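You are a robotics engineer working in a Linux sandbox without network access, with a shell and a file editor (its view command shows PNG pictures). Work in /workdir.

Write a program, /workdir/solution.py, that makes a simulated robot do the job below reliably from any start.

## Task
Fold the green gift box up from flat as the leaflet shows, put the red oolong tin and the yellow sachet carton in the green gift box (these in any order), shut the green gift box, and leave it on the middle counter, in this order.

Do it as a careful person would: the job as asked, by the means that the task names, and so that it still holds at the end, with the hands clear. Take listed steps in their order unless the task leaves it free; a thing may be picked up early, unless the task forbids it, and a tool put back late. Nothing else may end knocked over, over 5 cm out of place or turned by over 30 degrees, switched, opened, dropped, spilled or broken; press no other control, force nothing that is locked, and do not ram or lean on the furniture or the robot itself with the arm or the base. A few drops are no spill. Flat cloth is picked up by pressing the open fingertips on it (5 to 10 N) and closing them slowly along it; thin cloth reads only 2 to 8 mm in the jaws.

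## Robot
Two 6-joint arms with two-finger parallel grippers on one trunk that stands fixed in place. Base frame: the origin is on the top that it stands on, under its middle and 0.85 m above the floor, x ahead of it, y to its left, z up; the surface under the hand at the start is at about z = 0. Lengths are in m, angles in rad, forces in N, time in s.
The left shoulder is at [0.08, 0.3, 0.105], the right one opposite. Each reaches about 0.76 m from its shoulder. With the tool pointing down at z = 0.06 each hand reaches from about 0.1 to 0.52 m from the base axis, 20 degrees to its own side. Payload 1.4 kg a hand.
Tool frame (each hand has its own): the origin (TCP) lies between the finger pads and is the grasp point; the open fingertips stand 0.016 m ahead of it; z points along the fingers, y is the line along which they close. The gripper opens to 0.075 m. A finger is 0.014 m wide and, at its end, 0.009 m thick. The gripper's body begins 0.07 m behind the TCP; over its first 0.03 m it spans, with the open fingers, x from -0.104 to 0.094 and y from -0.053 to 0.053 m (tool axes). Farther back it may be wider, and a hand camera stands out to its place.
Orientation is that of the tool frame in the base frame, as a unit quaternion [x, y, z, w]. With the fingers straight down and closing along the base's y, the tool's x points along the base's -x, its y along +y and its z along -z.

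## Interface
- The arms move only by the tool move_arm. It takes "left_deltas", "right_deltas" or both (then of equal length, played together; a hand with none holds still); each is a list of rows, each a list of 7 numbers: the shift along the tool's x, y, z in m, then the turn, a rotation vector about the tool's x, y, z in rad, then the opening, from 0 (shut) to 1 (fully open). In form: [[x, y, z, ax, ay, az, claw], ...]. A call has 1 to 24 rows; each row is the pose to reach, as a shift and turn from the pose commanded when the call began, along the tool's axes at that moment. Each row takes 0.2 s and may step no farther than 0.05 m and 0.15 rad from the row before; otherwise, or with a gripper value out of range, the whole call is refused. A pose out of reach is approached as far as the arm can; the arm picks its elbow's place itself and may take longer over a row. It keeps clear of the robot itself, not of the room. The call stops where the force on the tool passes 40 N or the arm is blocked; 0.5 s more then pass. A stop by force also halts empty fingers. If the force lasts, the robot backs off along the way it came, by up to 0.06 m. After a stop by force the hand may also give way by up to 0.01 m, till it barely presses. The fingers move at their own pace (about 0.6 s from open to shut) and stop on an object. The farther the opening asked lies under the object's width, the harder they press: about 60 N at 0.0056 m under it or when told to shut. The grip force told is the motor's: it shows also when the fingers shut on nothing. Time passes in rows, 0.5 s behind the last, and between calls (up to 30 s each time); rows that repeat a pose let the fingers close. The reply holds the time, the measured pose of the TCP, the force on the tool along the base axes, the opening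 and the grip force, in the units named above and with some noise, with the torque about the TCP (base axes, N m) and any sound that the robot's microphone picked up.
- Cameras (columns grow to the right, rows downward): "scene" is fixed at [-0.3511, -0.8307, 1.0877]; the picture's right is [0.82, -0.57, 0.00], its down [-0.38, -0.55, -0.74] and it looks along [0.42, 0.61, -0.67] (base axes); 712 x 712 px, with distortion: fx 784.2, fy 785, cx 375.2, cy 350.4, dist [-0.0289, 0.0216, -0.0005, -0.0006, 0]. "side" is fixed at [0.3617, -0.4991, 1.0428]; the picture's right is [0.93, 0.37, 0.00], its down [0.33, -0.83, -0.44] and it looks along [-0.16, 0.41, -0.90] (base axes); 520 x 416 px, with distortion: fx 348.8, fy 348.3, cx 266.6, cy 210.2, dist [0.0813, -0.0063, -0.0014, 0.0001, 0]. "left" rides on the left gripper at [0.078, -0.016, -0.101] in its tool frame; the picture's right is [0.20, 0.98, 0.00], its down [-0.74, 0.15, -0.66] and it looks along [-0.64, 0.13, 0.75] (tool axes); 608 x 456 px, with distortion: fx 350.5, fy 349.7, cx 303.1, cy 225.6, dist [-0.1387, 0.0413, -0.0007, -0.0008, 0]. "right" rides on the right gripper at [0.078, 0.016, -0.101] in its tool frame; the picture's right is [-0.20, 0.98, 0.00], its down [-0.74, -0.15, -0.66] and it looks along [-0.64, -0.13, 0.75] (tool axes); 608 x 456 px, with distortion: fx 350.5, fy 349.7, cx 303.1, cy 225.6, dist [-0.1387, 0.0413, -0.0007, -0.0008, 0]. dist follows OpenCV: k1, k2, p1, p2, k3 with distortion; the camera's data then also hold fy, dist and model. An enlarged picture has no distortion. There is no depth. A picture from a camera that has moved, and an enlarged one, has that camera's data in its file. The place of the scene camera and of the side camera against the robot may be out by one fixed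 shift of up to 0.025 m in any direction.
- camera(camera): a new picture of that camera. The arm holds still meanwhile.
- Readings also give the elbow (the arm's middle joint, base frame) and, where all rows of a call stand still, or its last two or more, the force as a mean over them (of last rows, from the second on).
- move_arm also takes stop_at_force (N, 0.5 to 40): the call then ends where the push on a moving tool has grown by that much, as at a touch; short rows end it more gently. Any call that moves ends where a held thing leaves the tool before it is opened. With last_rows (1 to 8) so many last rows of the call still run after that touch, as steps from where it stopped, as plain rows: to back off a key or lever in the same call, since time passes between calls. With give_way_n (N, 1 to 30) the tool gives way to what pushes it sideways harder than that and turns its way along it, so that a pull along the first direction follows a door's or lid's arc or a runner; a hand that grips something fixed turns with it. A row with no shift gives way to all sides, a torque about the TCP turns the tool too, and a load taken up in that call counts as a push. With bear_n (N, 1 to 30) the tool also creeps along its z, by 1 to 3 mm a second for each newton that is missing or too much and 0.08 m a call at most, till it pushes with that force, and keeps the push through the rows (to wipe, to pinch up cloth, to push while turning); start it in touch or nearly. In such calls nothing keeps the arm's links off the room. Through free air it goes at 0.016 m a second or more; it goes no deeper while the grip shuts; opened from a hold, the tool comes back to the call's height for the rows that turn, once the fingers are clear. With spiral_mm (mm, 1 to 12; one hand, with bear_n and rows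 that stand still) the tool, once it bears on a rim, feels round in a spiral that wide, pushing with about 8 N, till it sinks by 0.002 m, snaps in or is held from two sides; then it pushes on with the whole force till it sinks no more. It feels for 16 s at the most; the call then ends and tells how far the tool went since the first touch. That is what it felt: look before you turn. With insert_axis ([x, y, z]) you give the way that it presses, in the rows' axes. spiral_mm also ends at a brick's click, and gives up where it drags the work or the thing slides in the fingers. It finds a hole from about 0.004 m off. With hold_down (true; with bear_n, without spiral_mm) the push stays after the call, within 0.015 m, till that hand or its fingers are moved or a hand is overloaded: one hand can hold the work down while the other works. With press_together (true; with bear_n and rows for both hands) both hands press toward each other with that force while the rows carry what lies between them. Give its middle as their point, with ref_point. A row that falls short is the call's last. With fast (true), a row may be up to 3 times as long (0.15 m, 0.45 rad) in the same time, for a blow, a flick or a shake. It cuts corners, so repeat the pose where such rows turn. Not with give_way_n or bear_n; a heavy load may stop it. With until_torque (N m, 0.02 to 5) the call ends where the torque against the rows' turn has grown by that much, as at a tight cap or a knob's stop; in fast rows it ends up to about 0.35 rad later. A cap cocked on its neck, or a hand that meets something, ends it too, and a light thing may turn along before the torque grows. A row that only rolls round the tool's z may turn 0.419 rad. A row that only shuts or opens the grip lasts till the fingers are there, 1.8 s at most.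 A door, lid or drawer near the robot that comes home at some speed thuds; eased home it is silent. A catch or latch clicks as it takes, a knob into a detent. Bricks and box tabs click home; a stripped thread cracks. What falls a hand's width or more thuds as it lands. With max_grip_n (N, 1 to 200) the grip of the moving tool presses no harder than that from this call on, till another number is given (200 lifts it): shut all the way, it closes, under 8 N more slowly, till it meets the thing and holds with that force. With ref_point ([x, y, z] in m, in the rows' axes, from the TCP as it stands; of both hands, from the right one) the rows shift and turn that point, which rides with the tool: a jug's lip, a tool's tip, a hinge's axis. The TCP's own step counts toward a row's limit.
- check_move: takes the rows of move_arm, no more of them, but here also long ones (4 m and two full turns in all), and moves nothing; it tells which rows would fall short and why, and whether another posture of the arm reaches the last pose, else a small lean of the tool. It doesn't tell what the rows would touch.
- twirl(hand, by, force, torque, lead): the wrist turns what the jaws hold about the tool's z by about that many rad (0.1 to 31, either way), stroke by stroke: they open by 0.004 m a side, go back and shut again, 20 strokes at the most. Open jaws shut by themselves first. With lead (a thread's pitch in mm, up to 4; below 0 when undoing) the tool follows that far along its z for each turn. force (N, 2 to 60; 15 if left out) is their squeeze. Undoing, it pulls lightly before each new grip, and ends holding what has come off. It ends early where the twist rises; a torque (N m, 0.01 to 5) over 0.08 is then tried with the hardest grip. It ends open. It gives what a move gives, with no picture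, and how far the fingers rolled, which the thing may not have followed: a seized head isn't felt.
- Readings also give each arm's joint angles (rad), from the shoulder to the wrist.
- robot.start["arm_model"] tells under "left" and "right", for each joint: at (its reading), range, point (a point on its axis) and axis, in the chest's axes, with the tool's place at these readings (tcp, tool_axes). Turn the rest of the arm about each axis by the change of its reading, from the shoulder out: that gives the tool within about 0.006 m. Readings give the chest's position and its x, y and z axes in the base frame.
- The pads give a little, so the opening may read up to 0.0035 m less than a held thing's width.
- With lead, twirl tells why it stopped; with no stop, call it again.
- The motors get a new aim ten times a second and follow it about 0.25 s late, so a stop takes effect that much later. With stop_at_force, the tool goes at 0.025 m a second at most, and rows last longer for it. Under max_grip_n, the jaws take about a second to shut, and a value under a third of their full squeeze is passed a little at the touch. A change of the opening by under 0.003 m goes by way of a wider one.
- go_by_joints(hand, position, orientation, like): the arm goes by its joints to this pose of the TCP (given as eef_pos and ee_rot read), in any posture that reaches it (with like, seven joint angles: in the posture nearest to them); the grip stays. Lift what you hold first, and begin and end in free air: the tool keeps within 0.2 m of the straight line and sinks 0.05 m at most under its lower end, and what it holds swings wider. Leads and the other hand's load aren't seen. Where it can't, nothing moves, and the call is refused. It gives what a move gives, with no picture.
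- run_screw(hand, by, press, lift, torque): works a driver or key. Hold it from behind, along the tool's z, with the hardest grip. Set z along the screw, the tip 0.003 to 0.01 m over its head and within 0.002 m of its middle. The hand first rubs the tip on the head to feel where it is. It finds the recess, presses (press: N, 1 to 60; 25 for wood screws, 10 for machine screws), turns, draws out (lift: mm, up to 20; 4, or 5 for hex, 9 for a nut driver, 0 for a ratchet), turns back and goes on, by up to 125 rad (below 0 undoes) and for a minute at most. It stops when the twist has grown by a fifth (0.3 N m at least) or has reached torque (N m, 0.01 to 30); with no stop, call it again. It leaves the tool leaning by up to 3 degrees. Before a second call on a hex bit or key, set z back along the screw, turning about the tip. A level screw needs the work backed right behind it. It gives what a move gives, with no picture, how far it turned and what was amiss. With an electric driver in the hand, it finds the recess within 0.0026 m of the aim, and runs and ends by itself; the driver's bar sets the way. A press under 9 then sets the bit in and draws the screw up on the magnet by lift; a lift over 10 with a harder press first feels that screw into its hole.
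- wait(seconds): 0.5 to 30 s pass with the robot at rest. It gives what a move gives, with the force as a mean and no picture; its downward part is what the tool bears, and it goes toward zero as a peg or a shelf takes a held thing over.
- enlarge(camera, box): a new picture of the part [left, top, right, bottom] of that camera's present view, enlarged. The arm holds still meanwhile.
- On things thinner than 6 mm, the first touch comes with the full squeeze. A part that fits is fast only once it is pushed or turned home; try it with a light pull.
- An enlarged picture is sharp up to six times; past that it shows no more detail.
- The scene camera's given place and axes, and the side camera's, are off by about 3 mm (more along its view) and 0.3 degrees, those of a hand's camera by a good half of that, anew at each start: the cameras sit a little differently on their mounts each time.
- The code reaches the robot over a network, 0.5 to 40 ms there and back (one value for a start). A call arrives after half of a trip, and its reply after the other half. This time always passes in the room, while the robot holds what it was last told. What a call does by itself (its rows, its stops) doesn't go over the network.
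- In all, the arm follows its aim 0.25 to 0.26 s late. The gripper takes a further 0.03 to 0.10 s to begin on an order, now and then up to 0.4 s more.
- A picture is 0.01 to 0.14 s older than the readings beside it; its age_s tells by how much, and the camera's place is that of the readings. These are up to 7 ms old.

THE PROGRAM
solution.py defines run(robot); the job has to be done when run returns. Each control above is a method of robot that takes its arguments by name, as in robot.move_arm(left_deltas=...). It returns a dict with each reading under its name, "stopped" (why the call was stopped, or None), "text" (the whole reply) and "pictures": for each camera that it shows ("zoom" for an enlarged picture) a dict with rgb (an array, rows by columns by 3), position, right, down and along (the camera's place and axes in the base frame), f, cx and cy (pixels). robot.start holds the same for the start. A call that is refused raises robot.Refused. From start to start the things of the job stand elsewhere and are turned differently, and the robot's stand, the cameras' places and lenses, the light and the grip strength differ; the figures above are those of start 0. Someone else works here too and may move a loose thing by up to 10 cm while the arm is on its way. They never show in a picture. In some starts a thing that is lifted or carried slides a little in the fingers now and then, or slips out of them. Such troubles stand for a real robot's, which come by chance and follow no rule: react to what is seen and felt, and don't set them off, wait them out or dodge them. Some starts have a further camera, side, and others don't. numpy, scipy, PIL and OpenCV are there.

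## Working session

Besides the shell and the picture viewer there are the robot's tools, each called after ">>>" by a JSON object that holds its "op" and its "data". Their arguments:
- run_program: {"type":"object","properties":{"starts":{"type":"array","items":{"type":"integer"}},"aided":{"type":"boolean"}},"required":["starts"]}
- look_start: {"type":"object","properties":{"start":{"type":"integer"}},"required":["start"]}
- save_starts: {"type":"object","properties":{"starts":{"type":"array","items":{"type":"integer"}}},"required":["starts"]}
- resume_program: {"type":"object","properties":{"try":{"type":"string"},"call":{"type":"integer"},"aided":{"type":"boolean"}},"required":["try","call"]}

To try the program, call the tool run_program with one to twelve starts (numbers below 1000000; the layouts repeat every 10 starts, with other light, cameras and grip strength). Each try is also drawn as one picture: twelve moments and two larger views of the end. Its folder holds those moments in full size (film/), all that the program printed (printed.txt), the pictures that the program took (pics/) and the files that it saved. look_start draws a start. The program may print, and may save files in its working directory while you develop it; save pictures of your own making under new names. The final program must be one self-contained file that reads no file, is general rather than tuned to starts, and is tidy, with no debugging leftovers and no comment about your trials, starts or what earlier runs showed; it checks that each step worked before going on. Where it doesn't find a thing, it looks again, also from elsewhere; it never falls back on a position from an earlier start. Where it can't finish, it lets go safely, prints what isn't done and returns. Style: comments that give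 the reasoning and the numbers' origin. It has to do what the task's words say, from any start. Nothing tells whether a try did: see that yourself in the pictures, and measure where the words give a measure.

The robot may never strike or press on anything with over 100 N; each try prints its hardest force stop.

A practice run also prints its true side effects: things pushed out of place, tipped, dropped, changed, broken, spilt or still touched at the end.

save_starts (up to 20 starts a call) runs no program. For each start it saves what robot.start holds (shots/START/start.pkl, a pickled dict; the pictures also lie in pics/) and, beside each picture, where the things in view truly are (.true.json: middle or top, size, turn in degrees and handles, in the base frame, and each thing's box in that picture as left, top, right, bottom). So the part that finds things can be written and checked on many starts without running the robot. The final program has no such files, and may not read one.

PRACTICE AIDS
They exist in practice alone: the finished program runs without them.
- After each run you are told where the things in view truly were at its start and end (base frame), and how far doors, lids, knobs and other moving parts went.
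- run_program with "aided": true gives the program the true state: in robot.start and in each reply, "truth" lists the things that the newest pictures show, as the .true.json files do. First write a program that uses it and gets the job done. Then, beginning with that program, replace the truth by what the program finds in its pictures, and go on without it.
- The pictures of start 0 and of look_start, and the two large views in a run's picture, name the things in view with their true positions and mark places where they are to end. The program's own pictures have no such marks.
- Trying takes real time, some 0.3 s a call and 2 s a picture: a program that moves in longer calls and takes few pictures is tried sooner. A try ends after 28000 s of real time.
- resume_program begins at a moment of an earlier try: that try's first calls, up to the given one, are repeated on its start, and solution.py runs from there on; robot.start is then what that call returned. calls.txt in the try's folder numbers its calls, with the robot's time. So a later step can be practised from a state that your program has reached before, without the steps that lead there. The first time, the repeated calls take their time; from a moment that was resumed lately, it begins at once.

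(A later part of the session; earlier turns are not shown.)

```bash
cd /workdir; cat src/d_motion.py
```

```text
# ---------------------------------------------------------------------------------- moving

OPEN = 75.    # the jaws' full opening
HELD = grid((-30, 0, 30), (-11, 11), [13.])    # balls of 17 mm that stand for an item in the jaws
# The controller keeps hand and wrist off the robot itself by more than their own size.
SHY = np.r_[[7] * IN_FINGERS, [0] * 20, 9, 9, 15, 0, 0, 0, 0, -7]
SURE = {'robot': 8, 'other arm': 8, 'other hand': 4, 'counter': 8}    # these need that much less room than the card
LEVER = np.array([300, 350, 300, 240, 170, 80.])                      # about how far the hand goes per rad of each joint


def way(T=None, opening=None, force=None):
    """A waypoint: tool pose, jaw opening and the force to exert. What is left out stays as it is."""
    return T, opening, None if force is None else np.asarray(force, float)


def as_way(point):
    return point if isinstance(point, tuple) else way(point)


def from_rod(points, a, b):
    share = np.clip(dot(points - a, b - a) / dot(b - a, b - a), 0, 1)
    return length(points - a - share[..., None] * (b - a))


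def columns(points):
    """Rows of x, y, z and 1 in single precision: the quickest layout for many points."""
    return np.float32([*points.reshape(-1, 3).T, np.ones(points.size // 3)])


def from_balls(points, others, radii):
    flat_, least = columns(points), np.inf
    squares = np.sum(flat_[:3] ** 2, 0) + 1
    for row, radius in zip(np.float32(np.c_[-2 * others, np.sum(others ** 2, 1)]), np.float32(radii)):
        least = np.minimum(least, np.sqrt(squares + row @ flat_) - radius)
    return least.reshape(points.shape[:-1])


class Arm:
    """What one arm was last told."""

    def __init__(self, reading, joints):
        self.sent = reading    # its command, in the robot's own terms
        self.meant, self.opening, self.force = reading, OPEN, NIL    # and what that stands for
        self.joints, self.trend = joints, np.zeros(6)
        self.adrift = False    # after a stop its command is known only roughly
        self.load = None       # the item in its jaws


class Motion:
    """Moves the fingertips in true coordinates, and takes pictures."""

    def __init__(self, robot):
        self.robot, self.reply, self.world, self.clicks = robot, robot.start, World(), 0
        self.arms = {hand: Arm(self.reading(hand), self.joints(hand)) for hand in HANDS}
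        pictures = robot.start['pictures']
        self.mounts = {hand: inv(self.reading(hand)) @ given_pose(pictures[hand]) for hand in HANDS}
        self.tints = collections.defaultdict(list)
        self.wide = {source: self.develop(picture, source) for source, picture in pictures.items()}
        self.fixed = [source for source in ('scene', 'side') if source in pictures]

    def call(self, tool, **arguments):
        try:
            reply = getattr(self.robot, tool)(**arguments)
        except self.robot.Refused as refusal:
            raise Trouble(f'{tool} was refused: {refusal}')
        if 'left_eef_pos' in reply:
            self.reply = reply
        self.clicks += 'heard: click' in reply['text']
        return reply

    def wait(self, seconds):
        self.call('wait', seconds=seconds)

    def reading(self, hand):
        return pose(np.array(self.reply[hand + '_eef_pos']) * 1e3, Rotation.from_quat(self.reply[hand + '_ee_rot']).as_matrix())

    def joints(self, hand):
        return inverse(hand, self.reading(hand))[0]

    def width(self, hand):
        return self.reply[hand + '_gripper_width'] * 1e3

    def tool(self, hand):
        """Where the tool truly is. Joints that trail by more than their slack bear a load, and bend under it."""
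        q, calibration = self.joints(hand), self.world.calibration(hand)
        trail = inverse(hand, self.arms[hand].sent)[0] - q
        load = np.sign(trail) * np.maximum(abs(trail) - SLACK, 0) / GIVE
        return true_tool(hand, calibration, q - flex(calibration) * load)

    def posture(self, hand, T):
        """True joint angles for a true tool pose, and their margin to the limits of the readings."""
        calibration = self.world.calibration(hand)
        q, margin = inverse(hand, inv(footing(hand, calibration)) @ T)
        read = q - offsets(hand, calibration, q)
        return q, min(margin + .05, np.min(read - LOW), np.min(HIGH - read))

    def bodies(self, hand, q, opening):
        """The arm's balls at each row of true joint angles: where they are, and where the controller takes them to be."""
        q, calibration = np.atleast_2d(q), self.world.calibration(hand)
        return (apply(footing(hand, calibration), balls(hand, q, opening)),
                balls(hand, q - offsets(hand, calibration, q.mean(0)), opening))

    def body(self, hand, T=None):
        """The same for one arm as it stands, or as it would with its tool at T."""
        q = self.posture(hand, self.tool(hand) if T is None else T)[0]
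        return [part[0] for part in self.bodies(hand, q, self.width(hand))]

    # Pictures.

    def develop(self, picture, source):
        self.tints[source].append(tint_of(picture['rgb']))
        post = np.c_[np.r_[np.linspace(*POST, 14), [20 * Z]], [22] * 14 + [50]]
        robot_balls = np.vstack([np.c_[self.body(hand)[0], RADII] for hand in HANDS] + [post])
        return View(picture, source, np.median(self.tints[source], 0), robot_balls, self.mounts.get(source))

    def view(self, source, points=None, margin=30):
        """A new picture, enlarged to these points and a margin round them if any are given."""
        if points is None:
            return self.develop(self.call('camera', camera=source)['pictures'][source], source)
        wide = self.wide[source]
        wide.pose = self.world.camera(wide, self.world.state)
        pixels = wide.pixels(points)
        low, high = pixels.min(0), pixels.max(0)
        share = np.clip(np.max((high - low + 2 * margin / wide.scale(points.mean(0))) / wide.size), 1 / 6, 1)
        corner = np.clip((low + high - share * wide.size) / 2, 0, (1 - share) * wide.size)
        frame = [int(x) for x in (*corner, *corner + share * wide.size)]
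        return self.develop(self.call('enlarge', camera=source, box=frame)['pictures']['zoom'], source)

    # Moves along given ways.

    def command(self, hand, T, force):
        """The pose to ask for: ahead of each joint by its slack, and by what it gives under the force."""
        arm, calibration = self.arms[hand], self.world.calibration(hand)
        q, margin = self.posture(hand, T)
        if margin < -.06:
            raise Trouble(f'a pose is beyond the reach of the {hand} arm')
        push = torques(hand, q, force)[1]
        q = q - offsets(hand, calibration, q)
        moves = abs(q - arm.joints) > .0015
        arm.trend = np.where(moves, np.sign(q - arm.joints), arm.trend / 2)
        arm.joints = np.where(moves, q, arm.joints)
        return forward(hand, np.clip(q + arm.trend * SLACK + (GIVE + flex(calibration)) * push, LOW + .02, HIGH - .02))

    def move(self, hand, *ways, **options):
        self.move_together({hand: ways}, **options)

    def move_together(self, ways, step=8, twist=4.6, rest=0, **options):
        """Passes through waypoints, in rows of at most step mm and twist degrees, and rests for some rows."""
        rows = {hand: [] for hand in ways}
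        for points in zip(*ways.values()):
            legs, count = {}, 1
            for hand, point in zip(ways, points):
                arm = self.arms[hand]
                start = arm.meant, arm.opening, arm.force
                legs[hand] = start, [old if new is None else new for old, new in zip(start, as_way(point))]
                arm.meant, arm.opening, arm.force = legs[hand][1]
                distance, angle = gap(start[0], arm.meant)
                # The arm is ten times softer sideways, so a change of force there is a long step.
                pressing = norm((arm.force - start[2]) * [1, 1, .2]) / 2
                count = max(count, int(np.ceil(max(distance / step, angle / twist, pressing) - 1e-6)))
            for share in np.arange(1, count + 1) / count:
                for hand, ((T0, w0, F0), (T1, w1, F1)) in legs.items():
                    rows[hand].append((self.command(hand, mix(T0, T1, share), F0 + share * (F1 - F0)), w0 + share * (w1 - w0)))
        self.send({hand: part + part[-1:] * rest for hand, part in rows.items()}, options)

    def send(self, rows, options):
        """Plays rows of (command, opening), 24 to a call and within the limits of a row."""
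        for _ in range(40):
            batch, origin, last = {hand: [] for hand in rows}, [], {hand: self.arms[hand].sent for hand in rows}
            for i, row in enumerate(zip(*rows.values())):
                count = int(max(np.max(np.divide(gap(last[hand], T), (49, 8.4))) for hand, (T, _) in zip(rows, row))) + 1
                for hand, (T, opening) in zip(rows, row):
                    batch[hand] += [(mix(last[hand], T, share), opening) for share in np.arange(1, count + 1) / count]
                    last[hand] = T
                origin += [i] * count
            deltas = {}
            for hand, part in batch.items():
                steps = [(inv(self.arms[hand].sent) @ T, opening) for T, opening in part[:24]]
                deltas[hand + '_deltas'] = [np.r_[T[:3, 3] / 1e3, np.radians(rotvec(T[:3, :3])), np.clip(opening / OPEN, 0, 1)].tolist()
                                            for T, opening in steps]
            reply = self.call('move_arm', **deltas, **options)
            stop = reply['stopped'] or next((line for line in reply['text'].split('\n') if 'out of reach' in line), None)
            if stop is None:
                for hand, part in batch.items():
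                    self.arms[hand].sent = part[:24][-1][0]
                if len(origin) <= 24:
                    return
                rows = {hand: part[24:] for hand, part in batch.items()}
                continue
            # A stop sets the commands of both hands to where they are.
            resting = {hand: (arm.sent, arm.opening) for hand, arm in self.arms.items()}
            for hand in HANDS if reply['stopped'] else rows:
                self.arms[hand].sent, self.arms[hand].adrift = self.reading(hand), True
            # Card that gives way between the jaws is taken for a thing that has left them: go on.
            if 'left the tool' not in stop or any(arm.load for arm in self.arms.values()):
                raise Trouble(stop)
            done = min(int(re.search(r'row (\d+)', stop).group(1)), len(origin)) - 1
            rows = {hand: batch[hand][done:] if hand in batch else [resting[hand]] * (len(origin) - done) for hand in HANDS}
        raise Trouble('a move was stopped again and again')

    def feel(self, poses):
        """How much higher than these poses the fingertips meet a surface. 5 mm too deep is about 15 N."""
        self.move_together({hand: [up(3) @ T, up(-5) @ T] for hand, T in poses.items()}, step=3)
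        return {hand: (apply(self.tool(hand), TIP) - apply(T, TIP))[2] + .03 * max(self.reply[hand + '_wrist_force'][2], 0)
                for hand, T in poses.items()}

    # Moves through free air.

    def gaps(self, hand, q, opening, other=None):
        """Gap from each ball of this arm, at each row of joint angles, to each obstacle. The other hand
        is where it stands, or at the pose given."""
        world, q, gaps = self.world, np.atleast_2d(q), {}
        poses, others = fold(world.angles, world.box), self.body(OTHER[hand], other)
        points, own = self.bodies(hand, q, opening)
        points, radii = points[:, :IN_HAND + 9], RADII[:IN_HAND + 9]
        gaps['other arm'] = from_balls(own[:, :IN_HAND + 9], others[1], RADII) - radii - 8
        if self.arms[hand].load:
            *_, knuckle, _, _, R = links(hand, q)
            held = apply(footing(hand, world.calibration(hand)), knuckle[:, None] + (HELD + HAND) @ np.swapaxes(R, 1, 2))
            points, radii = np.concatenate([points, held], 1), np.r_[radii, [17] * len(HELD)]
        flat_, shape = columns(points), (3, *points.shape[:2])
        for name, outside in zip(NAMES, OUTSIDE):
            u, v, z = (np.float32(inv(poses[name])[:3]) @ flat_).reshape(shape)
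            gaps[name] = np.sqrt(lookup(outside, u, v) ** 2 + np.maximum(abs(z - CARD / 2) - CARD / 2, 0) ** 2) - radii
        for name, T in world.items.items():
            local = (np.float32(inv(T)[:3]) @ flat_).reshape(shape)
            gaps[name] = norm(np.maximum(abs(local) - ITEMS[name][:, None, None] / 2, 0), axis=0) - radii
        gaps['counter'] = points[..., 2] - radii
        if world.leaflet:
            foot, right, left = world.leaflet
            before = (foot + LEAFLET_LEAN * points[..., 2] - points[..., 0]) * .91
            beside = np.maximum(right - points[..., 1], points[..., 1] - left) - 30
            gaps['leaflet'] = np.maximum(before, beside) - radii - 5
        gaps['other hand'] = from_balls(points, others[0][:IN_HAND], RADII[:IN_HAND]) - radii - 3
        near, foot = own[:, :IN_HAND + 3], FOOT[hand]
        gaps['robot'] = np.min([from_rod(near, foot - 100 * Z, foot - 31 * Z) - 62,
                                from_rod(near, own[:, IN_HAND + 13, None], own[:, IN_HAND + 8, None]) - 45,
                                length(near - 26 * Z) - 50, from_rod(near, *POST) - 19,
                                length(near - [-17, foot[1], -2]) - 138], 0) - RADII[:IN_HAND + 3] - SHY
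        return gaps

    def room(self, hand, q, opening):
        return np.min([part.min(1) for part in self.gaps(hand, q, opening).values()], 0)

    def ease(self, hand, T, opening, other=None):
        """What a working pose has to spare, up to 15 mm: from the robot, the leaflet and the joints' limits."""
        q, margin = self.posture(hand, T)
        gaps = self.gaps(hand, q, opening, other)
        return min(15, 80 * margin, *[gaps[name].min() for name in ('robot', 'other arm', 'other hand', 'leaflet') if name in gaps])

    def toll(self, hand, q, opening):
        """What a mm of way costs at each row of joint angles, and the least room there. The cost rises steeply
        under 22 mm: a light touch would shift the card."""
        room = np.array([part.min(1) + SURE.get(name, 0) for name, part in self.gaps(hand, q, opening).items()])
        lack = np.maximum(22 - room, 0)
        return 1 + np.sum((lack / 4) ** 2 + (lack / 9) ** 6, 0), room.min(0)

    def survey(self, hand, starts, ends, opening, stride):
        """For legs that are straight in joint space: their costs, and postures along them with the room there."""
        lengths = norm((ends - starts) * LEVER, axis=1)
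        counts = (lengths / stride).astype(int) + 1
        q = np.vstack([a + np.outer(np.arange(n) + .5, b - a) / n for a, b, n in zip(starts, ends, counts)])
        toll, room = np.hstack([self.toll(hand, part, opening) for part in np.array_split(q, len(q) // 800 + 1)])
        cuts = np.cumsum(counts)[:-1]
        return 10 + lengths * np.add.reduceat(toll, np.r_[0, cuts]) / counts, np.split(q, cuts), np.split(room, cuts)

    def vias(self, hand, corners, opening, chance, spread):
        """Postures with room at which a way may bend: back from its ends, and scattered round it."""
        stand, poses = footing(hand, self.world.calibration(hand)), []
        for q in corners[[0, -1]]:
            T = stand @ forward(hand, q)
            poses += [T @ up(-chance.uniform(20, 90)), up(chance.uniform(20, 70)) @ T]
        marks = np.r_[0, np.cumsum(norm(np.diff(corners, axis=0) * LEVER, axis=1))]
        line = np.array([np.interp(np.linspace(0, marks[-1], 12), marks, column) for column in corners.T]).T
        groups = [[self.posture(hand, T)[0]] for T in poses]
        for q in np.repeat(line, [3] + [2] * 10 + [3], 0):    # of each group, the nearest with room is taken
            T, reach = stand @ forward(hand, q), spread * chance.uniform(.3, 1)
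            groups.append([self.posture(hand, pose(reach * chance.normal(size=3)) @ T)[0] for _ in range(3)]
                          + list(q + chance.normal(size=(9, 6)) * reach / LEVER))
        q = np.clip(np.vstack(groups), LOW + .1, HIGH - .1)
        tolls = np.split(self.toll(hand, q, opening)[0], np.cumsum([len(group) for group in groups])[:-1])
        q = np.split(q, np.cumsum([len(group) for group in groups])[:-1])
        return [group[np.argmin(toll)] for group, toll in zip(q, tolls) if toll.min() < 60]

    def route(self, hand, q0, q1, opening):
        """A way with room, as legs of postures and the room at them. It begins straight, and is bent at
        scattered postures for as long as that is needed: all legs between them are surveyed roughly, and
        those of the cheapest chain closely."""
        chance, corners = np.random.default_rng(len(self.tints['scene'])), np.array([q0, q1])
        ends = self.toll(hand, corners, opening)[1]
        for spread, enough in ((70, 19), (40, 15), (110, 12), (30, 10), (150, 8), (50, 6), (90, 4), (25, 0), (25, -5)):
            _, postures, rooms = self.survey(hand, corners[:-1], corners[1:], opening, 7)
            gone = 7 * np.arange(sum(map(len, rooms)))    # near its ends a way cannot have much more room than these
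            needed = np.minimum(min(enough, 0) - 1 + np.minimum(ends[0] + gone / 6, ends[1] + gone[::-1] / 6), enough)
            if ends[1] < -15:
                break
            if np.all(np.concatenate(rooms) >= needed):
                return [(np.r_[q, [end]], room) for q, end, room in zip(postures, corners[1:], rooms)]
            nodes = np.array([q0, q1, *corners[1:-1], *self.vias(hand, corners, opening, chance, spread)])
            a, b = np.triu_indices(len(nodes), 1)
            costs, close = np.zeros((len(nodes),) * 2), np.zeros((len(nodes),) * 2, bool)
            costs[a, b] = self.survey(hand, nodes[a], nodes[b], opening, 50)[0]
            while True:
                before, chain = dijkstra(costs, False, 1, return_predecessors=True)[1], [0]
                while chain[-1] != 1:
                    chain.append(before[chain[-1]])
                a, b = np.sort([chain[:-1], chain[1:]], 0)
                if close[a, b].all():
                    break
                costs[a, b], close[a, b] = self.survey(hand, nodes[a], nodes[b], opening, 9)[0], True
            corners = nodes[chain]
        raise Blocked(f'there is no free way for the {hand} hand')

    def travel(self, hand, T, opening=None):
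        """Takes a hand through free air to a pose. The soft wrist trails in fast rows, so where there is
        little room they shrink from 35 mm to 10."""
        arm = self.arms[hand]
        opening = arm.opening if opening is None else opening
        arm.meant, arm.force = self.tool(hand), NIL
        stand, q = footing(hand, self.world.calibration(hand)), self.posture(hand, arm.meant)[0]
        kept = [arm.meant] * int(1 + max(arm.opening - opening, 0) // 25)    # rows for the jaws to narrow
        for postures, rooms in self.route(hand, q, self.posture(hand, T)[0], self.width(hand) if arm.load else opening):
            poses = [stand @ forward(hand, q) for q in postures]
            for this, following, room in zip(poses, poses[1:], rooms):
                if np.max(np.divide(gap(kept[-1], following), (34, 6.5))) > np.clip(room / 30, .3, 1):
                    kept.append(this)
            kept.append(poses[-1])
        self.move(hand, *[way(P, opening) for P in kept[1:-1] + [T]], step=35, twist=6.6)
        if arm.adrift:    # an absolute command puts the record right again
            self.call('go_by_joints', hand=hand, position=(arm.sent[:3, 3] / 1e3).tolist(),
                      orientation=Rotation.from_matrix(arm.sent[:3, :3]).as_quat().tolist(), like=self.reply[hand + '_joint angles'])
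            arm.adrift = False
```

```bash
cd /workdir; cat dev/lg.sh; cat dev/wrap.py; cat dev/q.py; grep -n "======" runs/085_start106/log.txt | cut -c1-330
```

```text
#!/bin/bash
# lg.sh RUN_START from to [width]
awk -v a=$2 -v b=$3 '$1>=a && $1<=b' /workdir/runs/$1*/log.txt | grep -v "wait<checkpoint" | sed -E 's/ +/ /g; s/\[ /[/g; s/ cpu[0-9.]+$//; s/ move / /; s/UPDATE/U/; s/travel<way_is_free<face/face/' | cut -c1-${4:-200}
# ======================================================================= DEV WRAPPER (not in the final program)
import glob as _glob, json as _json, pickle as _pickle, time as _time, traceback as _tb, os as _os, sys as _sys
np.set_printoptions(precision=1, suppress=True, linewidth=220)
TRUE = {'front wall': 'front', 'back wall': 'back', 'lid': 'lid', 'tuck flap': 'tuck'}
for _s, _k in (('left', 'L'), ('right', 'R')):
    TRUE.update({_s + ' ' + a: b + _k for a, b in (('front ear', 'front ear'), ('back ear', 'back ear'), ('lid wing', 'wing'), ('outer wall', 'outer'), ('wall top', 'top'), ('inner wall', 'inner'))})
CHEAT = False; STOP_AT = None; MAX_TROUBLES = 4; MAX_TIME = 1900; PROBE = False
class Halt(Exception): pass
def short(n): return n.replace('front ear', 'fe').replace('back ear', 'be').replace('outer', 'o').replace('inner', 'i').replace('wing', 'w').replace('top', 't').replace('front', 'F').replace('back', 'B')
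class Spy:
    def __init__(s, robot):
        s.r = robot; s.start = robot.start; s.Refused = robot.Refused; s.n = 0; s.truth = {}; s.fresh = {}; s.t = robot.start.get('time_s', 0)
        s.f = open('log.txt', 'w'); s.take(robot.start)
    def log(s, *a): print('%4d %6.1f' % (s.n, s.t), *a, file=s.f, flush=True)
    def take(s, r):
        for t in r.get('truth') or []: s.truth[t['name']] = t; s.fresh[t['name']] = s.n
        s.t = r.get('time_s', s.t)
    def __getattr__(s, tool):
        def f(**k):
            who = '<'.join(x.name for x in _tb.extract_stack(limit=12)[::-1] if x.name not in ('f', 'call', 'send', 'move_together', 'move', 'follow', '<listcomp>', 'work', 'run', 'step', '<module>', 'wrapped', '_run_code', '_run_module_as_main', 'main'))[:60]
            s.n += 1
            try: r = getattr(s.r, tool)(**k)
            except s.Refused as e: s.log(tool, who, 'REFUSED', e); raise
            s.take(r)
            if tool in ('camera', 'enlarge'):
                for p in r['pictures'].values(): p['call'] = s.n
                return r
            hs = [h for h in HANDS if h + '_deltas' in k] or ([k['hand']] if 'hand' in k else [])
            extra = [l for l in r['text'].split('\n') if not re.match(r'(left_|right_|time_s|chest|done|truth)', l) and l.strip() and 'joints allow' not in l]
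            if 'would meet' in r['text']:
                P = [balls(h, inverse(h, pose(np.array(r[h + '_eef_pos']) * 1e3, Rotation.from_quat(r[h + '_ee_rot']).as_matrix()))[0], r[h + '_gripper_width'] * 1e3)[0] for h in HANDS]
                D = norm(P[0][:, None] - P[1][None], axis=2) - RADII[:, None] - RADII; a, b = np.unravel_index(D.argmin(), D.shape)
                s.log('MEET', a - IN_HAND, b - IN_HAND, '%.0f' % D.min(), r['left_joint angles'], r['right_joint angles'])
            s.log(tool[:4], who, *['%s%d F%s w%.1f g%.0f' % (h[0], len(k.get(h + '_deltas', ())), np.round(r[h + '_wrist_force']).astype(int), r[h + '_gripper_width'] * 1e3, r[h + '_finger_force']) for h in hs], ' | '.join(extra)[:230], s.delta())
            return r
        return f
    def delta(s):
        b, a = s.state()
        if b is None: return ''
        b0, a0 = s.__dict__.setdefault('seen', (b.copy(), dict(a))); out = []
        if norm(b[:2] - b0[:2]) > 3 or abs(b[2] - b0[2]) > 2 or abs(b[3] - b0[3]) > 1.5: out.append('box%d,%d,%d' % tuple(b[:3]) + ('^%d' % b[3] if b[3] else '')); b0[:] = b
        for n in a:
            if abs(a[n] - a0.get(n, 0)) > 2.5: out.append('%s%.0f' % (short(n), a[n])); a0[n] = a[n]
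        return '{' + ' '.join(out) + '}' if out else ''
    def state(s):
        b = s.truth.get('green gift box')
        return (None if b is None else np.array([b['centre'][0] * 1e3, b['centre'][1] * 1e3, wrap(b['yaw'] + 90), b['tilt']])), {v: s.truth['green gift box ' + k]['now'] for k, v in TRUE.items() if 'green gift box ' + k in s.truth}
_view_init = View.__init__
def _init(self, picture, source, tint, robot_balls, mount=None):
    _view_init(self, picture, source, tint, robot_balls, mount)
    self.raw = dict(picture={k: v for k, v in picture.items() if k != 'rgb'}, jpg=cv2.imencode('.png', picture['rgb'][..., ::-1], [cv2.IMWRITE_PNG_COMPRESSION, 1])[1], source=source, tint=tint, robot_balls=robot_balls, mount=mount)
View.__init__ = _init
SPY = None
def _record(name):
    inner = getattr(World, name)
    def wrapped(self, views, *a, **k):
        before = _pickle.dumps(self.__dict__); c0 = _time.process_time()
        out = inner(self, views, *a, **k); cpu = _time.process_time() - c0
        vs = views if isinstance(views, list) else [views]; tb, ta = SPY.state()
        with open('lk_%d_%s.pkl' % (SPY.n, name[-4:]), 'ab') as f: _pickle.dump(dict(n=SPY.n, name=name, before=before, after=self.__dict__, views=[v.raw for v in vs], a=a, k=k, truth=dict(SPY.truth), fresh=dict(SPY.fresh), out=out), f)
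        if name in ('update', 'find_blank', 'calibrate'):
            e = self.angles; txt = '%s[%s] fit %.2f n%d box %s' % (name[:6].upper(), ''.join(v.source[:2] for v in vs), self.agreement, 0, self.state[[0, 1, 5]])
            if tb is not None: txt += ' err %s' % (self.state[[0, 1, 5]] - tb[:3]) + (' TILT%d' % tb[3] if tb[3] else '')
            txt += ' ' + ' '.join('%s %.0f%s' % (short(n), e[n], '' if abs(e[n] - ta.get(n, e[n])) < 3 else '(%.0f%s)' % (ta[n], '!' * int(abs(e[n] - ta[n]) > 8))) for n in CREASES if abs(e[n]) > 3 or abs(ta.get(n, 0)) > 3)
            SPY.log(txt, 'cpu%.1f' % cpu)
            if CHEAT and name == 'update' and tb is not None:
                self.expect(flat(*tb[:3]), ta); self.covariance[:22], self.covariance[:, :22] = 0, 0; self.covariance[:22, :22] = np.eye(22); self.agreement = 1
        elif name == 'find_item':
            t = SPY.truth.get({'tin': 'red oolong tin', 'carton': 'yellow sachet carton'}[a[0]])
            SPY.log('ITEM', a[0], ''.join(v.source[:2] for v in vs), None if out is None else (out[:3, 3], round(bearing(out[:3, 0]) % 180)), t and ('true', np.array(t['centre']) * 1e3, t['yaw'] % 180, t['tilt']))
        else: SPY.log('LEAFLET', self.leaflet, [(t['centre'][0] * 1e3 - 96.5, t['centre'][1] * 1e3) for n, t in SPY.truth.items() if 'leaflet' in n])
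        return out
    setattr(World, name, wrapped)
for _n in ('update', 'find_blank', 'calibrate', 'find_item', 'find_leaflet'): _record(_n)
class DevJob(Job):
    troubles = 0; hist = ()
    def checkpoint(s):
        s.wait(.5); r = s.reply
        d = {k: v for k, v in s.__dict__.items() if k not in ('robot', 'reply', 'wide', 'world', 'arms')}
        _pickle.dump(dict(job=d, world=s.world.__dict__, arms={h: a.__dict__ for h, a in s.arms.items()}, wide={k: v.raw for k, v in s.wide.items()}, n=SPY.n, truth=SPY.truth), open('ck_%d.pkl' % SPY.n, 'wb'))
        with open('ck.txt', 'a') as f: print(SPY.n, r['time_s'], *r['left_eef_pos'], *r['right_eef_pos'], file=f)
    def next_step(s):
        step = Job.next_step(s)
        label = step and ' '.join([step[0].__name__, *map(str, step[1:])])
        s.checkpoint()
        SPY.log('======', label, 'cpu %.0f' % _time.process_time()); s.hist += ('%s@%d' % (label and short(label).replace(' ', ''), SPY.n),)
        if SPY.t > MAX_TIME or STOP_AT and label and re.match(STOP_AT, label): raise Halt(label)
        return step
    def recover(s):
        SPY.log('TROUBLE', _sys.exc_info()[1], '>'.join('%s:%d' % (x.name, x.lineno) for x in _tb.extract_tb(_sys.exc_info()[2])[1:]))
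        s.troubles += 1; s.hist += ('!',)
        if s.troubles > MAX_TROUBLES: raise Halt('too many troubles')
        Job.recover(s)
def unraw(raw):
    return View({**raw['picture'], 'rgb': np.ascontiguousarray(cv2.imdecode(raw['jpg'], 1)[..., ::-1])}, raw['source'], raw['tint'], raw['robot_balls'], raw['mount'])
def restore(spy):
    r = spy.start; key = np.r_[r['time_s'] / 300, r['left_eef_pos'], r['right_eef_pos']]; best = []
    for f in _glob.glob('/workdir/runs/*/ck.txt'):
        for row in np.loadtxt(f, ndmin=2): best.append((round(norm(np.r_[row[1] / 300, row[2:]] - key), 4), f, int(row[0])))
    miss, f, n = min(best); print('resumed', f[14:-7], n, 'miss', miss)
    c = _pickle.load(open(f[:-4] + '_%d.pkl' % n, 'rb')); j = DevJob.__new__(DevJob); j.__dict__.update(c['job']); j.robot, j.reply = spy, r
    j.world = World(); j.world.__dict__.update(c['world']); j.arms = {h: Arm(None, None) for h in HANDS}
    for h in HANDS: j.arms[h].__dict__.update(c['arms'][h])
    j.wide = {k: unraw(v) for k, v in c['wide'].items()}; spy.n = c['n']; spy.truth = {**c['truth'], **spy.truth}; j.troubles = 0; j.hist = ()
    for k, v in Bench_defaults().items(): j.__dict__.setdefault(k, v)
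    return j
def Bench_defaults(): return {'clicks': 0}
def first(job): pass
def run(robot):
    global SPY
    SPY = Spy(robot); job = None
    try:
        if robot.start['time_s'] > 0: job = restore(SPY); first(job)
        else: job = DevJob(SPY); job.get_bearings()
        job.work()
    except Trouble as e:
        print('Giving up:', e); SPY.log('GIVEUP', e, '>'.join('%s:%d' % (x.name, x.lineno) for x in _tb.extract_tb(e.__traceback__))); job.let_go()
    except Halt as e: print('halt', e)
    except Exception as e: print('CRASH', repr(e), [(f.name, f.lineno) for f in _tb.extract_tb(e.__traceback__)][-5:]); SPY.log(_tb.format_exc())
    SPY.log('END', job and job.missing()); print(len(job.hist), 'steps; last', *job.hist[-3:], 'missing', len(job.missing()), 'cpu %.0f' % _time.process_time(), 'MB', __import__('resource').getrusage(0).ru_maxrss // 1024)
import sys; sys.argv=['x']
exec(open('/workdir/dev/dryrun.py').read().split("if __name__")[0])
def setup(n):
    r,th=shot(n); f=Fake(r); j=Dry(f); f.job=j; j.rec=[]; j.worst={}; j.pics=0; W=j.world
    b,_=from_truth(th); W.expect(flat(*b))
    L=([v for k,v in th.items() if 'leaflet' in k]+[dict(centre=[.5,.14])])[0]; W.leaflet=(L['centre'][0]*1e3-96.5,L['centre'][1]*1e3-210,L['centre'][1]*1e3+210)
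    for k,nm in (('tin','red oolong tin'),('carton','yellow sachet carton')): W.items[k]=pose(np.array(th[nm]['centre'])*1e3,turn(Z,th[nm]['yaw']))
    return j
def rob(j,hand,T,op):
    q,m=j.posture(hand,T); own=balls(hand,q,op); near, foot = own[:, :IN_HAND + 3], FOOT[hand]
    parts=np.array([from_rod(near, foot - 100 * Z, foot - 31 * Z) - 62,from_rod(near, own[:, IN_HAND + 13, None], own[:, IN_HAND + 8, None]) - 45,norm(near - 26 * Z, axis=-1) - 50, from_rod(near, *POST) - 19,norm(near - [-17, foot[1], -2], axis=-1) - 138])[:,0]- RADII[:IN_HAND + 3] - SHY
    i,b=np.unravel_index(parts.argmin(),parts.shape); return '%s/%d=%.0f'%(['col','upper','postfoot','post','housing'][i],b-IN_FINGERS,parts.min())
def put(j,h,T,op=0):
    q,m=j.posture(h,T); r=q-offsets(h,j.world.calibration(h),q); R=forward(h,r); j.robot.T[h]=R; j.robot.r[h+'_gripper_width']=op/1e3; j.reply=j.robot.rep(); a=j.arms[h]; a.sent=R; a.meant=T; a.opening=op
def score(j,h,T,op=0,skip=()):
    q,m=j.posture(h,T); g=j.gaps(h,q,op)
    v={k:(x[:,IN_FINGERS:].min() if k in NAMES or k=='counter' else x.min()) for k,x in g.items() if k not in skip}
    k=min(v,key=v.get); return v[k],k,np.degrees(m)
def fromck(path,n):
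    j=setup(n); c=pickle.load(open(path,'rb')); j.world.__dict__.update(c['world']); return j
def name(i): return 'finger' if i<IN_FINGERS else 'palm%d'%(i-IN_FINGERS) if i<IN_HAND else ['knuckle','j5','wrist','f1','f2','f3','f4','f5','elbow'][min(i-IN_HAND,8)]
def pair(j,TL,TR,op=0):
    out=[]
    for read in (0,1):
        P=[]
        for h,T in (('left',TL),('right',TR)):
            q=j.posture(h,T)[0]; c=j.world.calibration(h)
            P.append(balls(h,q-offsets(h,c,q),op)[0] if read else apply(footing(h,c),balls(h,q,op)[0]))
        D=norm(P[0][:,None]-P[1][None],axis=2)-RADII[:,None]-RADII; a,b=np.unravel_index(D.argmin(),D.shape); out.append('%s-%s %.0f'%(name(a),name(b),D.min()))
    return out
def replay(run,n,cls=None):
    s=int(run.split('start')[1]); j=setup(s%10); c=pickle.load(open('/workdir/runs/%s/ck_%d.pkl'%(run,n),'rb')); j.world.__dict__.update(c['world']); j.__dict__.update(c['job'])
    for h in HANDS:
        j.arms[h].__dict__.update(c['arms'][h]); q=j.posture(h,j.arms[h].meant)[0]; j.robot.T[h]=j.arms[h].sent=forward(h,q-offsets(h,j.world.calibration(h),q)); j.robot.r[h+'_gripper_width']=j.arms[h].opening/1e3
    j.reply=j.robot.rep()
    r0=Motion.route
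    def route(s,hand,q0,q1,opening,**k):
        c0=time.process_time(); ch=r0(s,hand,q0,q1,opening,**k); cpu=time.process_time()-c0; p=np.vstack([[q0]]+[c[0] for c in ch])
        g=s.gaps(hand,p,opening); m=np.array([v.min(1)+SURE.get(k,0) for k,v in g.items()]); r=m.min(0); i=r.argmin()
        print(' route',hand[0],len(ch),'legs len %.0f/%.0f'%(norm(np.diff(p,axis=0)*LEVER,axis=1).sum(),norm((q1-q0)*LEVER)),'cpu%.1f'%cpu,'min %.0f %s at %d/%d'%(r[i],list(g)[m[:,i].argmin()],i,len(r)-1),[int(x.min()) for x in np.array_split(r,min(10,len(r)))])
        return ch
    j.route=lambda *a,**k: route(j,*a,**k)
    return j
40:  37   66.7 ====== set_aside carton cpu 11
55:  56   89.6 ====== pull_back cpu 13
64:  68  105.0 ====== lift_tuck cpu 16
85:  94  147.2 ====== lift_tuck cpu 21
96: 108  166.3 ====== raise_lid cpu 23
121: 138  223.0 ====== lift_front cpu 28
141: 163  265.7 ====== lift_front cpu 33
154: 179  297.7 ====== fold_back cpu 36
177: 208  355.2 ====== break_top 1 cpu 44
209: 252  425.9 ====== fold_ear 1 back cpu 58
228: 277  470.7 ====== fold_ear 1 front cpu 68
238: 290  492.3 ====== raise_side 1 cpu 72
253: 308  525.1 ====== set_back_upright 1 cpu 74
263: 321  550.4 ====== roll_side 1 cpu 79
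281: 346  586.7 ====== break_top -1 cpu 86
315: 392  655.2 ====== fold_ear -1 back cpu 98
334: 417  695.2 ====== fold_ear -1 front cpu 104
344: 430  716.6 ====== raise_side -1 cpu 106
359: 448  749.4 ====== roll_side -1 cpu 110
379: 475  791.8 ====== pack carton cpu 118
400: 504  831.3 ====== pack tin cpu 125
420: 532  870.1 ====== fold_wing 1 cpu 132
442: 560  915.0 ====== fold_wing -1 cpu 137
465: 589  965.5 ====== shut_lid cpu 143
490: 623 1021.2 ====== None cpu 153
```

```bash
cd /workdir; dev/lg.sh 085_start106 290 346 220; echo; for s in 100 103 109; do echo "#### $s"; grep -n "======\|TROUBLE" runs/085_start$s/log.txt | cut -c1-150 | tail -12; done
```

```text
 290 492.3 ====== raise_side 1 cpu 72
 291 497.6 travel<approach<raise_side l21 F[-4 3 0] w74.9 g0 {B76}
 294 497.6 U[scsile] fit 0.90 n0 box [245.1 -41.6 -0.8] err [1.1 -6.6 0.2] F 89 B 76 tuck 51 feL 81 beL 69 tL 24(20) beR -12 oR -4
 295 499.1 approach<raise_side l1 F[2 0 1] w74.9 g0 
 296 500.4 raise_side l4 F[0 0 1] w74.9 g0 
 297 501.9 raise_side l5 F[2 1 2] w74.9 g0 
 298 505.7 raise_side l16 F[4 -1 2] w18.1 g0 {oL10 tL64 iL13}
 299 507.9 raise_side l8 F[-3 0 1] w2.0 g53 {oL5 tL72 oR-0}
 300 512.0 raise_side l18 F[-3 8 -7] w2.0 g53 {feL89 beL88 oL84 tL5 iL-7}
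 301 517.5 wait wait<raise_side 
 302 519.3 raise_side l6 F[0 -5 1] w2.0 g53 {feL86 beL82 oL55 tL26 iL2}
 303 521.4 raise_side l7 F[-2 1 -2] w52.3 g0 {oL46}
 304 523.2 face<inspect<raise_side l5 F[2 -2 3] w52.3 g0 
 307 523.2 U[scsile] fit 0.88 n0 box [244.1 -41.3 -0.7] err [1.1 -5.3 -0.7] TILT1 F 89 B 74 tuck 51 feL 81(85) beL 82 oL 45 tL 33(25!) iL -6(1) beR -13
 308 525.1 ====== set_back_upright 1 cpu 74
 309 532.2 travel<approach<set_back_upright l24 F[-2 0 2] w0.0 g41 {box242,-36,0^1}
 310 534.3 travel<approach<set_back_upright l8 F[-4 -1 0] w0.0 g41 
 313 534.3 U[scsile] fit 0.87 n0 box [243.7 -41.3 -0.4] err [1.7 -5.3 -0.4] TILT1 F 89 B 75 tuck 51 feL 81(85) beL 83 oL 46 tL 33(25!) iL -6(1) beR -13
 314 535.7 approach<set_back_upright l1 F[6 -1 1] w0.0 g40 
 315 540.5 set_back_upright l21 F[6 -1 1] w0.0 g41 {beL88}
 316 543.6 set_back_upright l13 F[-1 -1 -2] w0.0 g41 {B88}
 317 548.4 face<inspect<set_back_upright l16 F[2 -2 2] w0.0 g41 {beL84}
 320 548.4 U[scsile] fit 0.94 n0 box [242.7 -41.3 -0.1] err [0.7 -5.3 -0.1] TILT1 F 89 B 89 tuck 50 feL 81(85) beL 85 oL 43 tL 34(24!) iL -6(1) beR -13
 321 550.4 ====== roll_side 1 cpu 79
 322 556.5 travel<approach<roll_side l23 F[3 -1 2] w44.6 g0 
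 325 556.5 U[scsile] fit 0.90 n0 box [242.6 -41.4 -0.1] err [0.6 -5.4 -0.1] F 89 B 88 tuck 50 feL 81(84) beL 85 oL 44 tL 33(24!) iL -6(1) beR -13
 326 558.1 approach<roll_side l1 F[0 0 -2] w44.6 g0 
 327 563.5 roll_side l22 F[-1 2 1] w40.7 g1 {feL89 beL89 oL90 tL98 iL12}
 328 566.4 roll_side l9 F[1 -2 3] w22.1 g2 {iL60}
 329 568.1 roll_side l6 F[-3 -4 8] w8.6 g26 {tL70 iL110}
 330 569.2 roll_side l3 F[0 -4 20] w8.6 g27 
 331 571.7 roll_side l7 F[1 -1 3] w9.9 g7 heard: click {tL83 iL96}
 332 573.4 roll_side l6 F[2 -1 -1] w59.9 g0 
 333 574.5 roll_side l3 F[0 -1 -2] w59.9 g0 
 334 577.0 face<inspect<roll_side l8 F[2 -1 2] w59.9 g0 
 337 577.0 U[scsile] fit 0.89 n0 box [242.3 -41.2 0.2] err [1.3 -5.2 0.2] F 88 B 86 tuck 43(51) feL 81(89!) beL 85(89) oL 91 tL 88(83) iL 98 beR -12
 338 580.6 face<inspect<roll_side l6 F[-2 3 -3] w59.9 g0 
 341 580.6 U[scsilele] fit 0.89 n0 box [242.1 -41.4 0.3] err [1.1 -5.4 0.3] F 88 B 86 tuck 43(51) feL 81(89!) beL 85(89) oL 91 tL 97(83!) iL 90(96) beR -12
 342 584.2 face<inspect<roll_side l7 F[2 -1 2] w59.9 g0 
 345 584.2 U[scsilelele] fit 0.89 n0 box [242. -41.4 0.3] err [1. -5.4 0.3] F 89 B 86 tuck 43(51) feL 81(89!) beL 85(89) oL 91 tL 95(83!) iL 87(96!) beR -12
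 346 586.7 ====== break_top -1 cpu 86

#### 100
255: 310  558.3 ====== roll_side 1 cpu 80
269: 327  587.5 ====== set_back_upright 1 cpu 85
278: 339  608.2 ====== roll_side 1 cpu 89
284: 346  619.0 TROUBLE stopped in row 6 (left hand): the force on the tool passed its limit at 41 N (the readings are from after the stop); the comma
300: 364  659.8 ====== roll_side 1 cpu 100
321: 391  697.7 ====== set_back_upright 1 cpu 105
331: 404  720.4 ====== roll_side 1 cpu 109
347: 425  751.3 ====== set_back_upright 1 cpu 113
356: 437  772.7 ====== roll_side 1 cpu 117
362: 444  784.2 TROUBLE stopped in row 6 (left hand): the force on the tool passed its limit at 46 N (the readings are from after the stop); the comma
377: 461  827.2 ====== roll_side 1 cpu 130
398: 488  864.7 ====== roll_side 1 cpu 135
#### 103
282: 345  587.5 ====== set_back_upright 1 cpu 83
292: 358  610.4 ====== roll_side 1 cpu 87
298: 365  622.4 TROUBLE stopped in row 8 (left hand): the force on the tool passed its limit at 44 N (the readings are from after the stop); the comma
313: 382  658.9 ====== roll_side 1 cpu 96
334: 409  696.3 ====== set_back_upright 1 cpu 101
343: 421  716.5 ====== roll_side 1 cpu 105
357: 438  744.1 ====== set_back_upright 1 cpu 107
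366: 450  764.7 ====== roll_side 1 cpu 111
383: 470  795.4 ====== set_back_upright 1 cpu 113
393: 483  817.8 ====== roll_side 1 cpu 116
407: 500  845.4 ====== set_back_upright 1 cpu 119
416: 512  866.0 ====== roll_side 1 cpu 123
#### 109
252: 310  516.5 ====== raise_side 1 cpu 82
269: 332  556.1 ====== set_back_upright 1 cpu 90
279: 345  580.9 ====== roll_side 1 cpu 94
293: 362  610.2 ====== set_back_upright 1 cpu 99
302: 374  630.6 ====== roll_side 1 cpu 103
308: 381  643.3 TROUBLE stopped in row 6 (left hand): the force on the tool passed its limit at 43 N (the readings are from after the stop); the comma
323: 398  683.9 ====== roll_side 1 cpu 114
329: 405  694.9 TROUBLE the jaws missed the front wall roll_side:1839>hold_front:1490>pinch:1472>shut_on_card:1478
342: 420  727.9 ====== roll_side 1 cpu 126
365: 451  769.6 ====== roll_side 1 cpu 133
381: 472  798.2 ====== roll_side 1 cpu 136
395: 489  825.0 ====== roll_side 1 cpu 139
```

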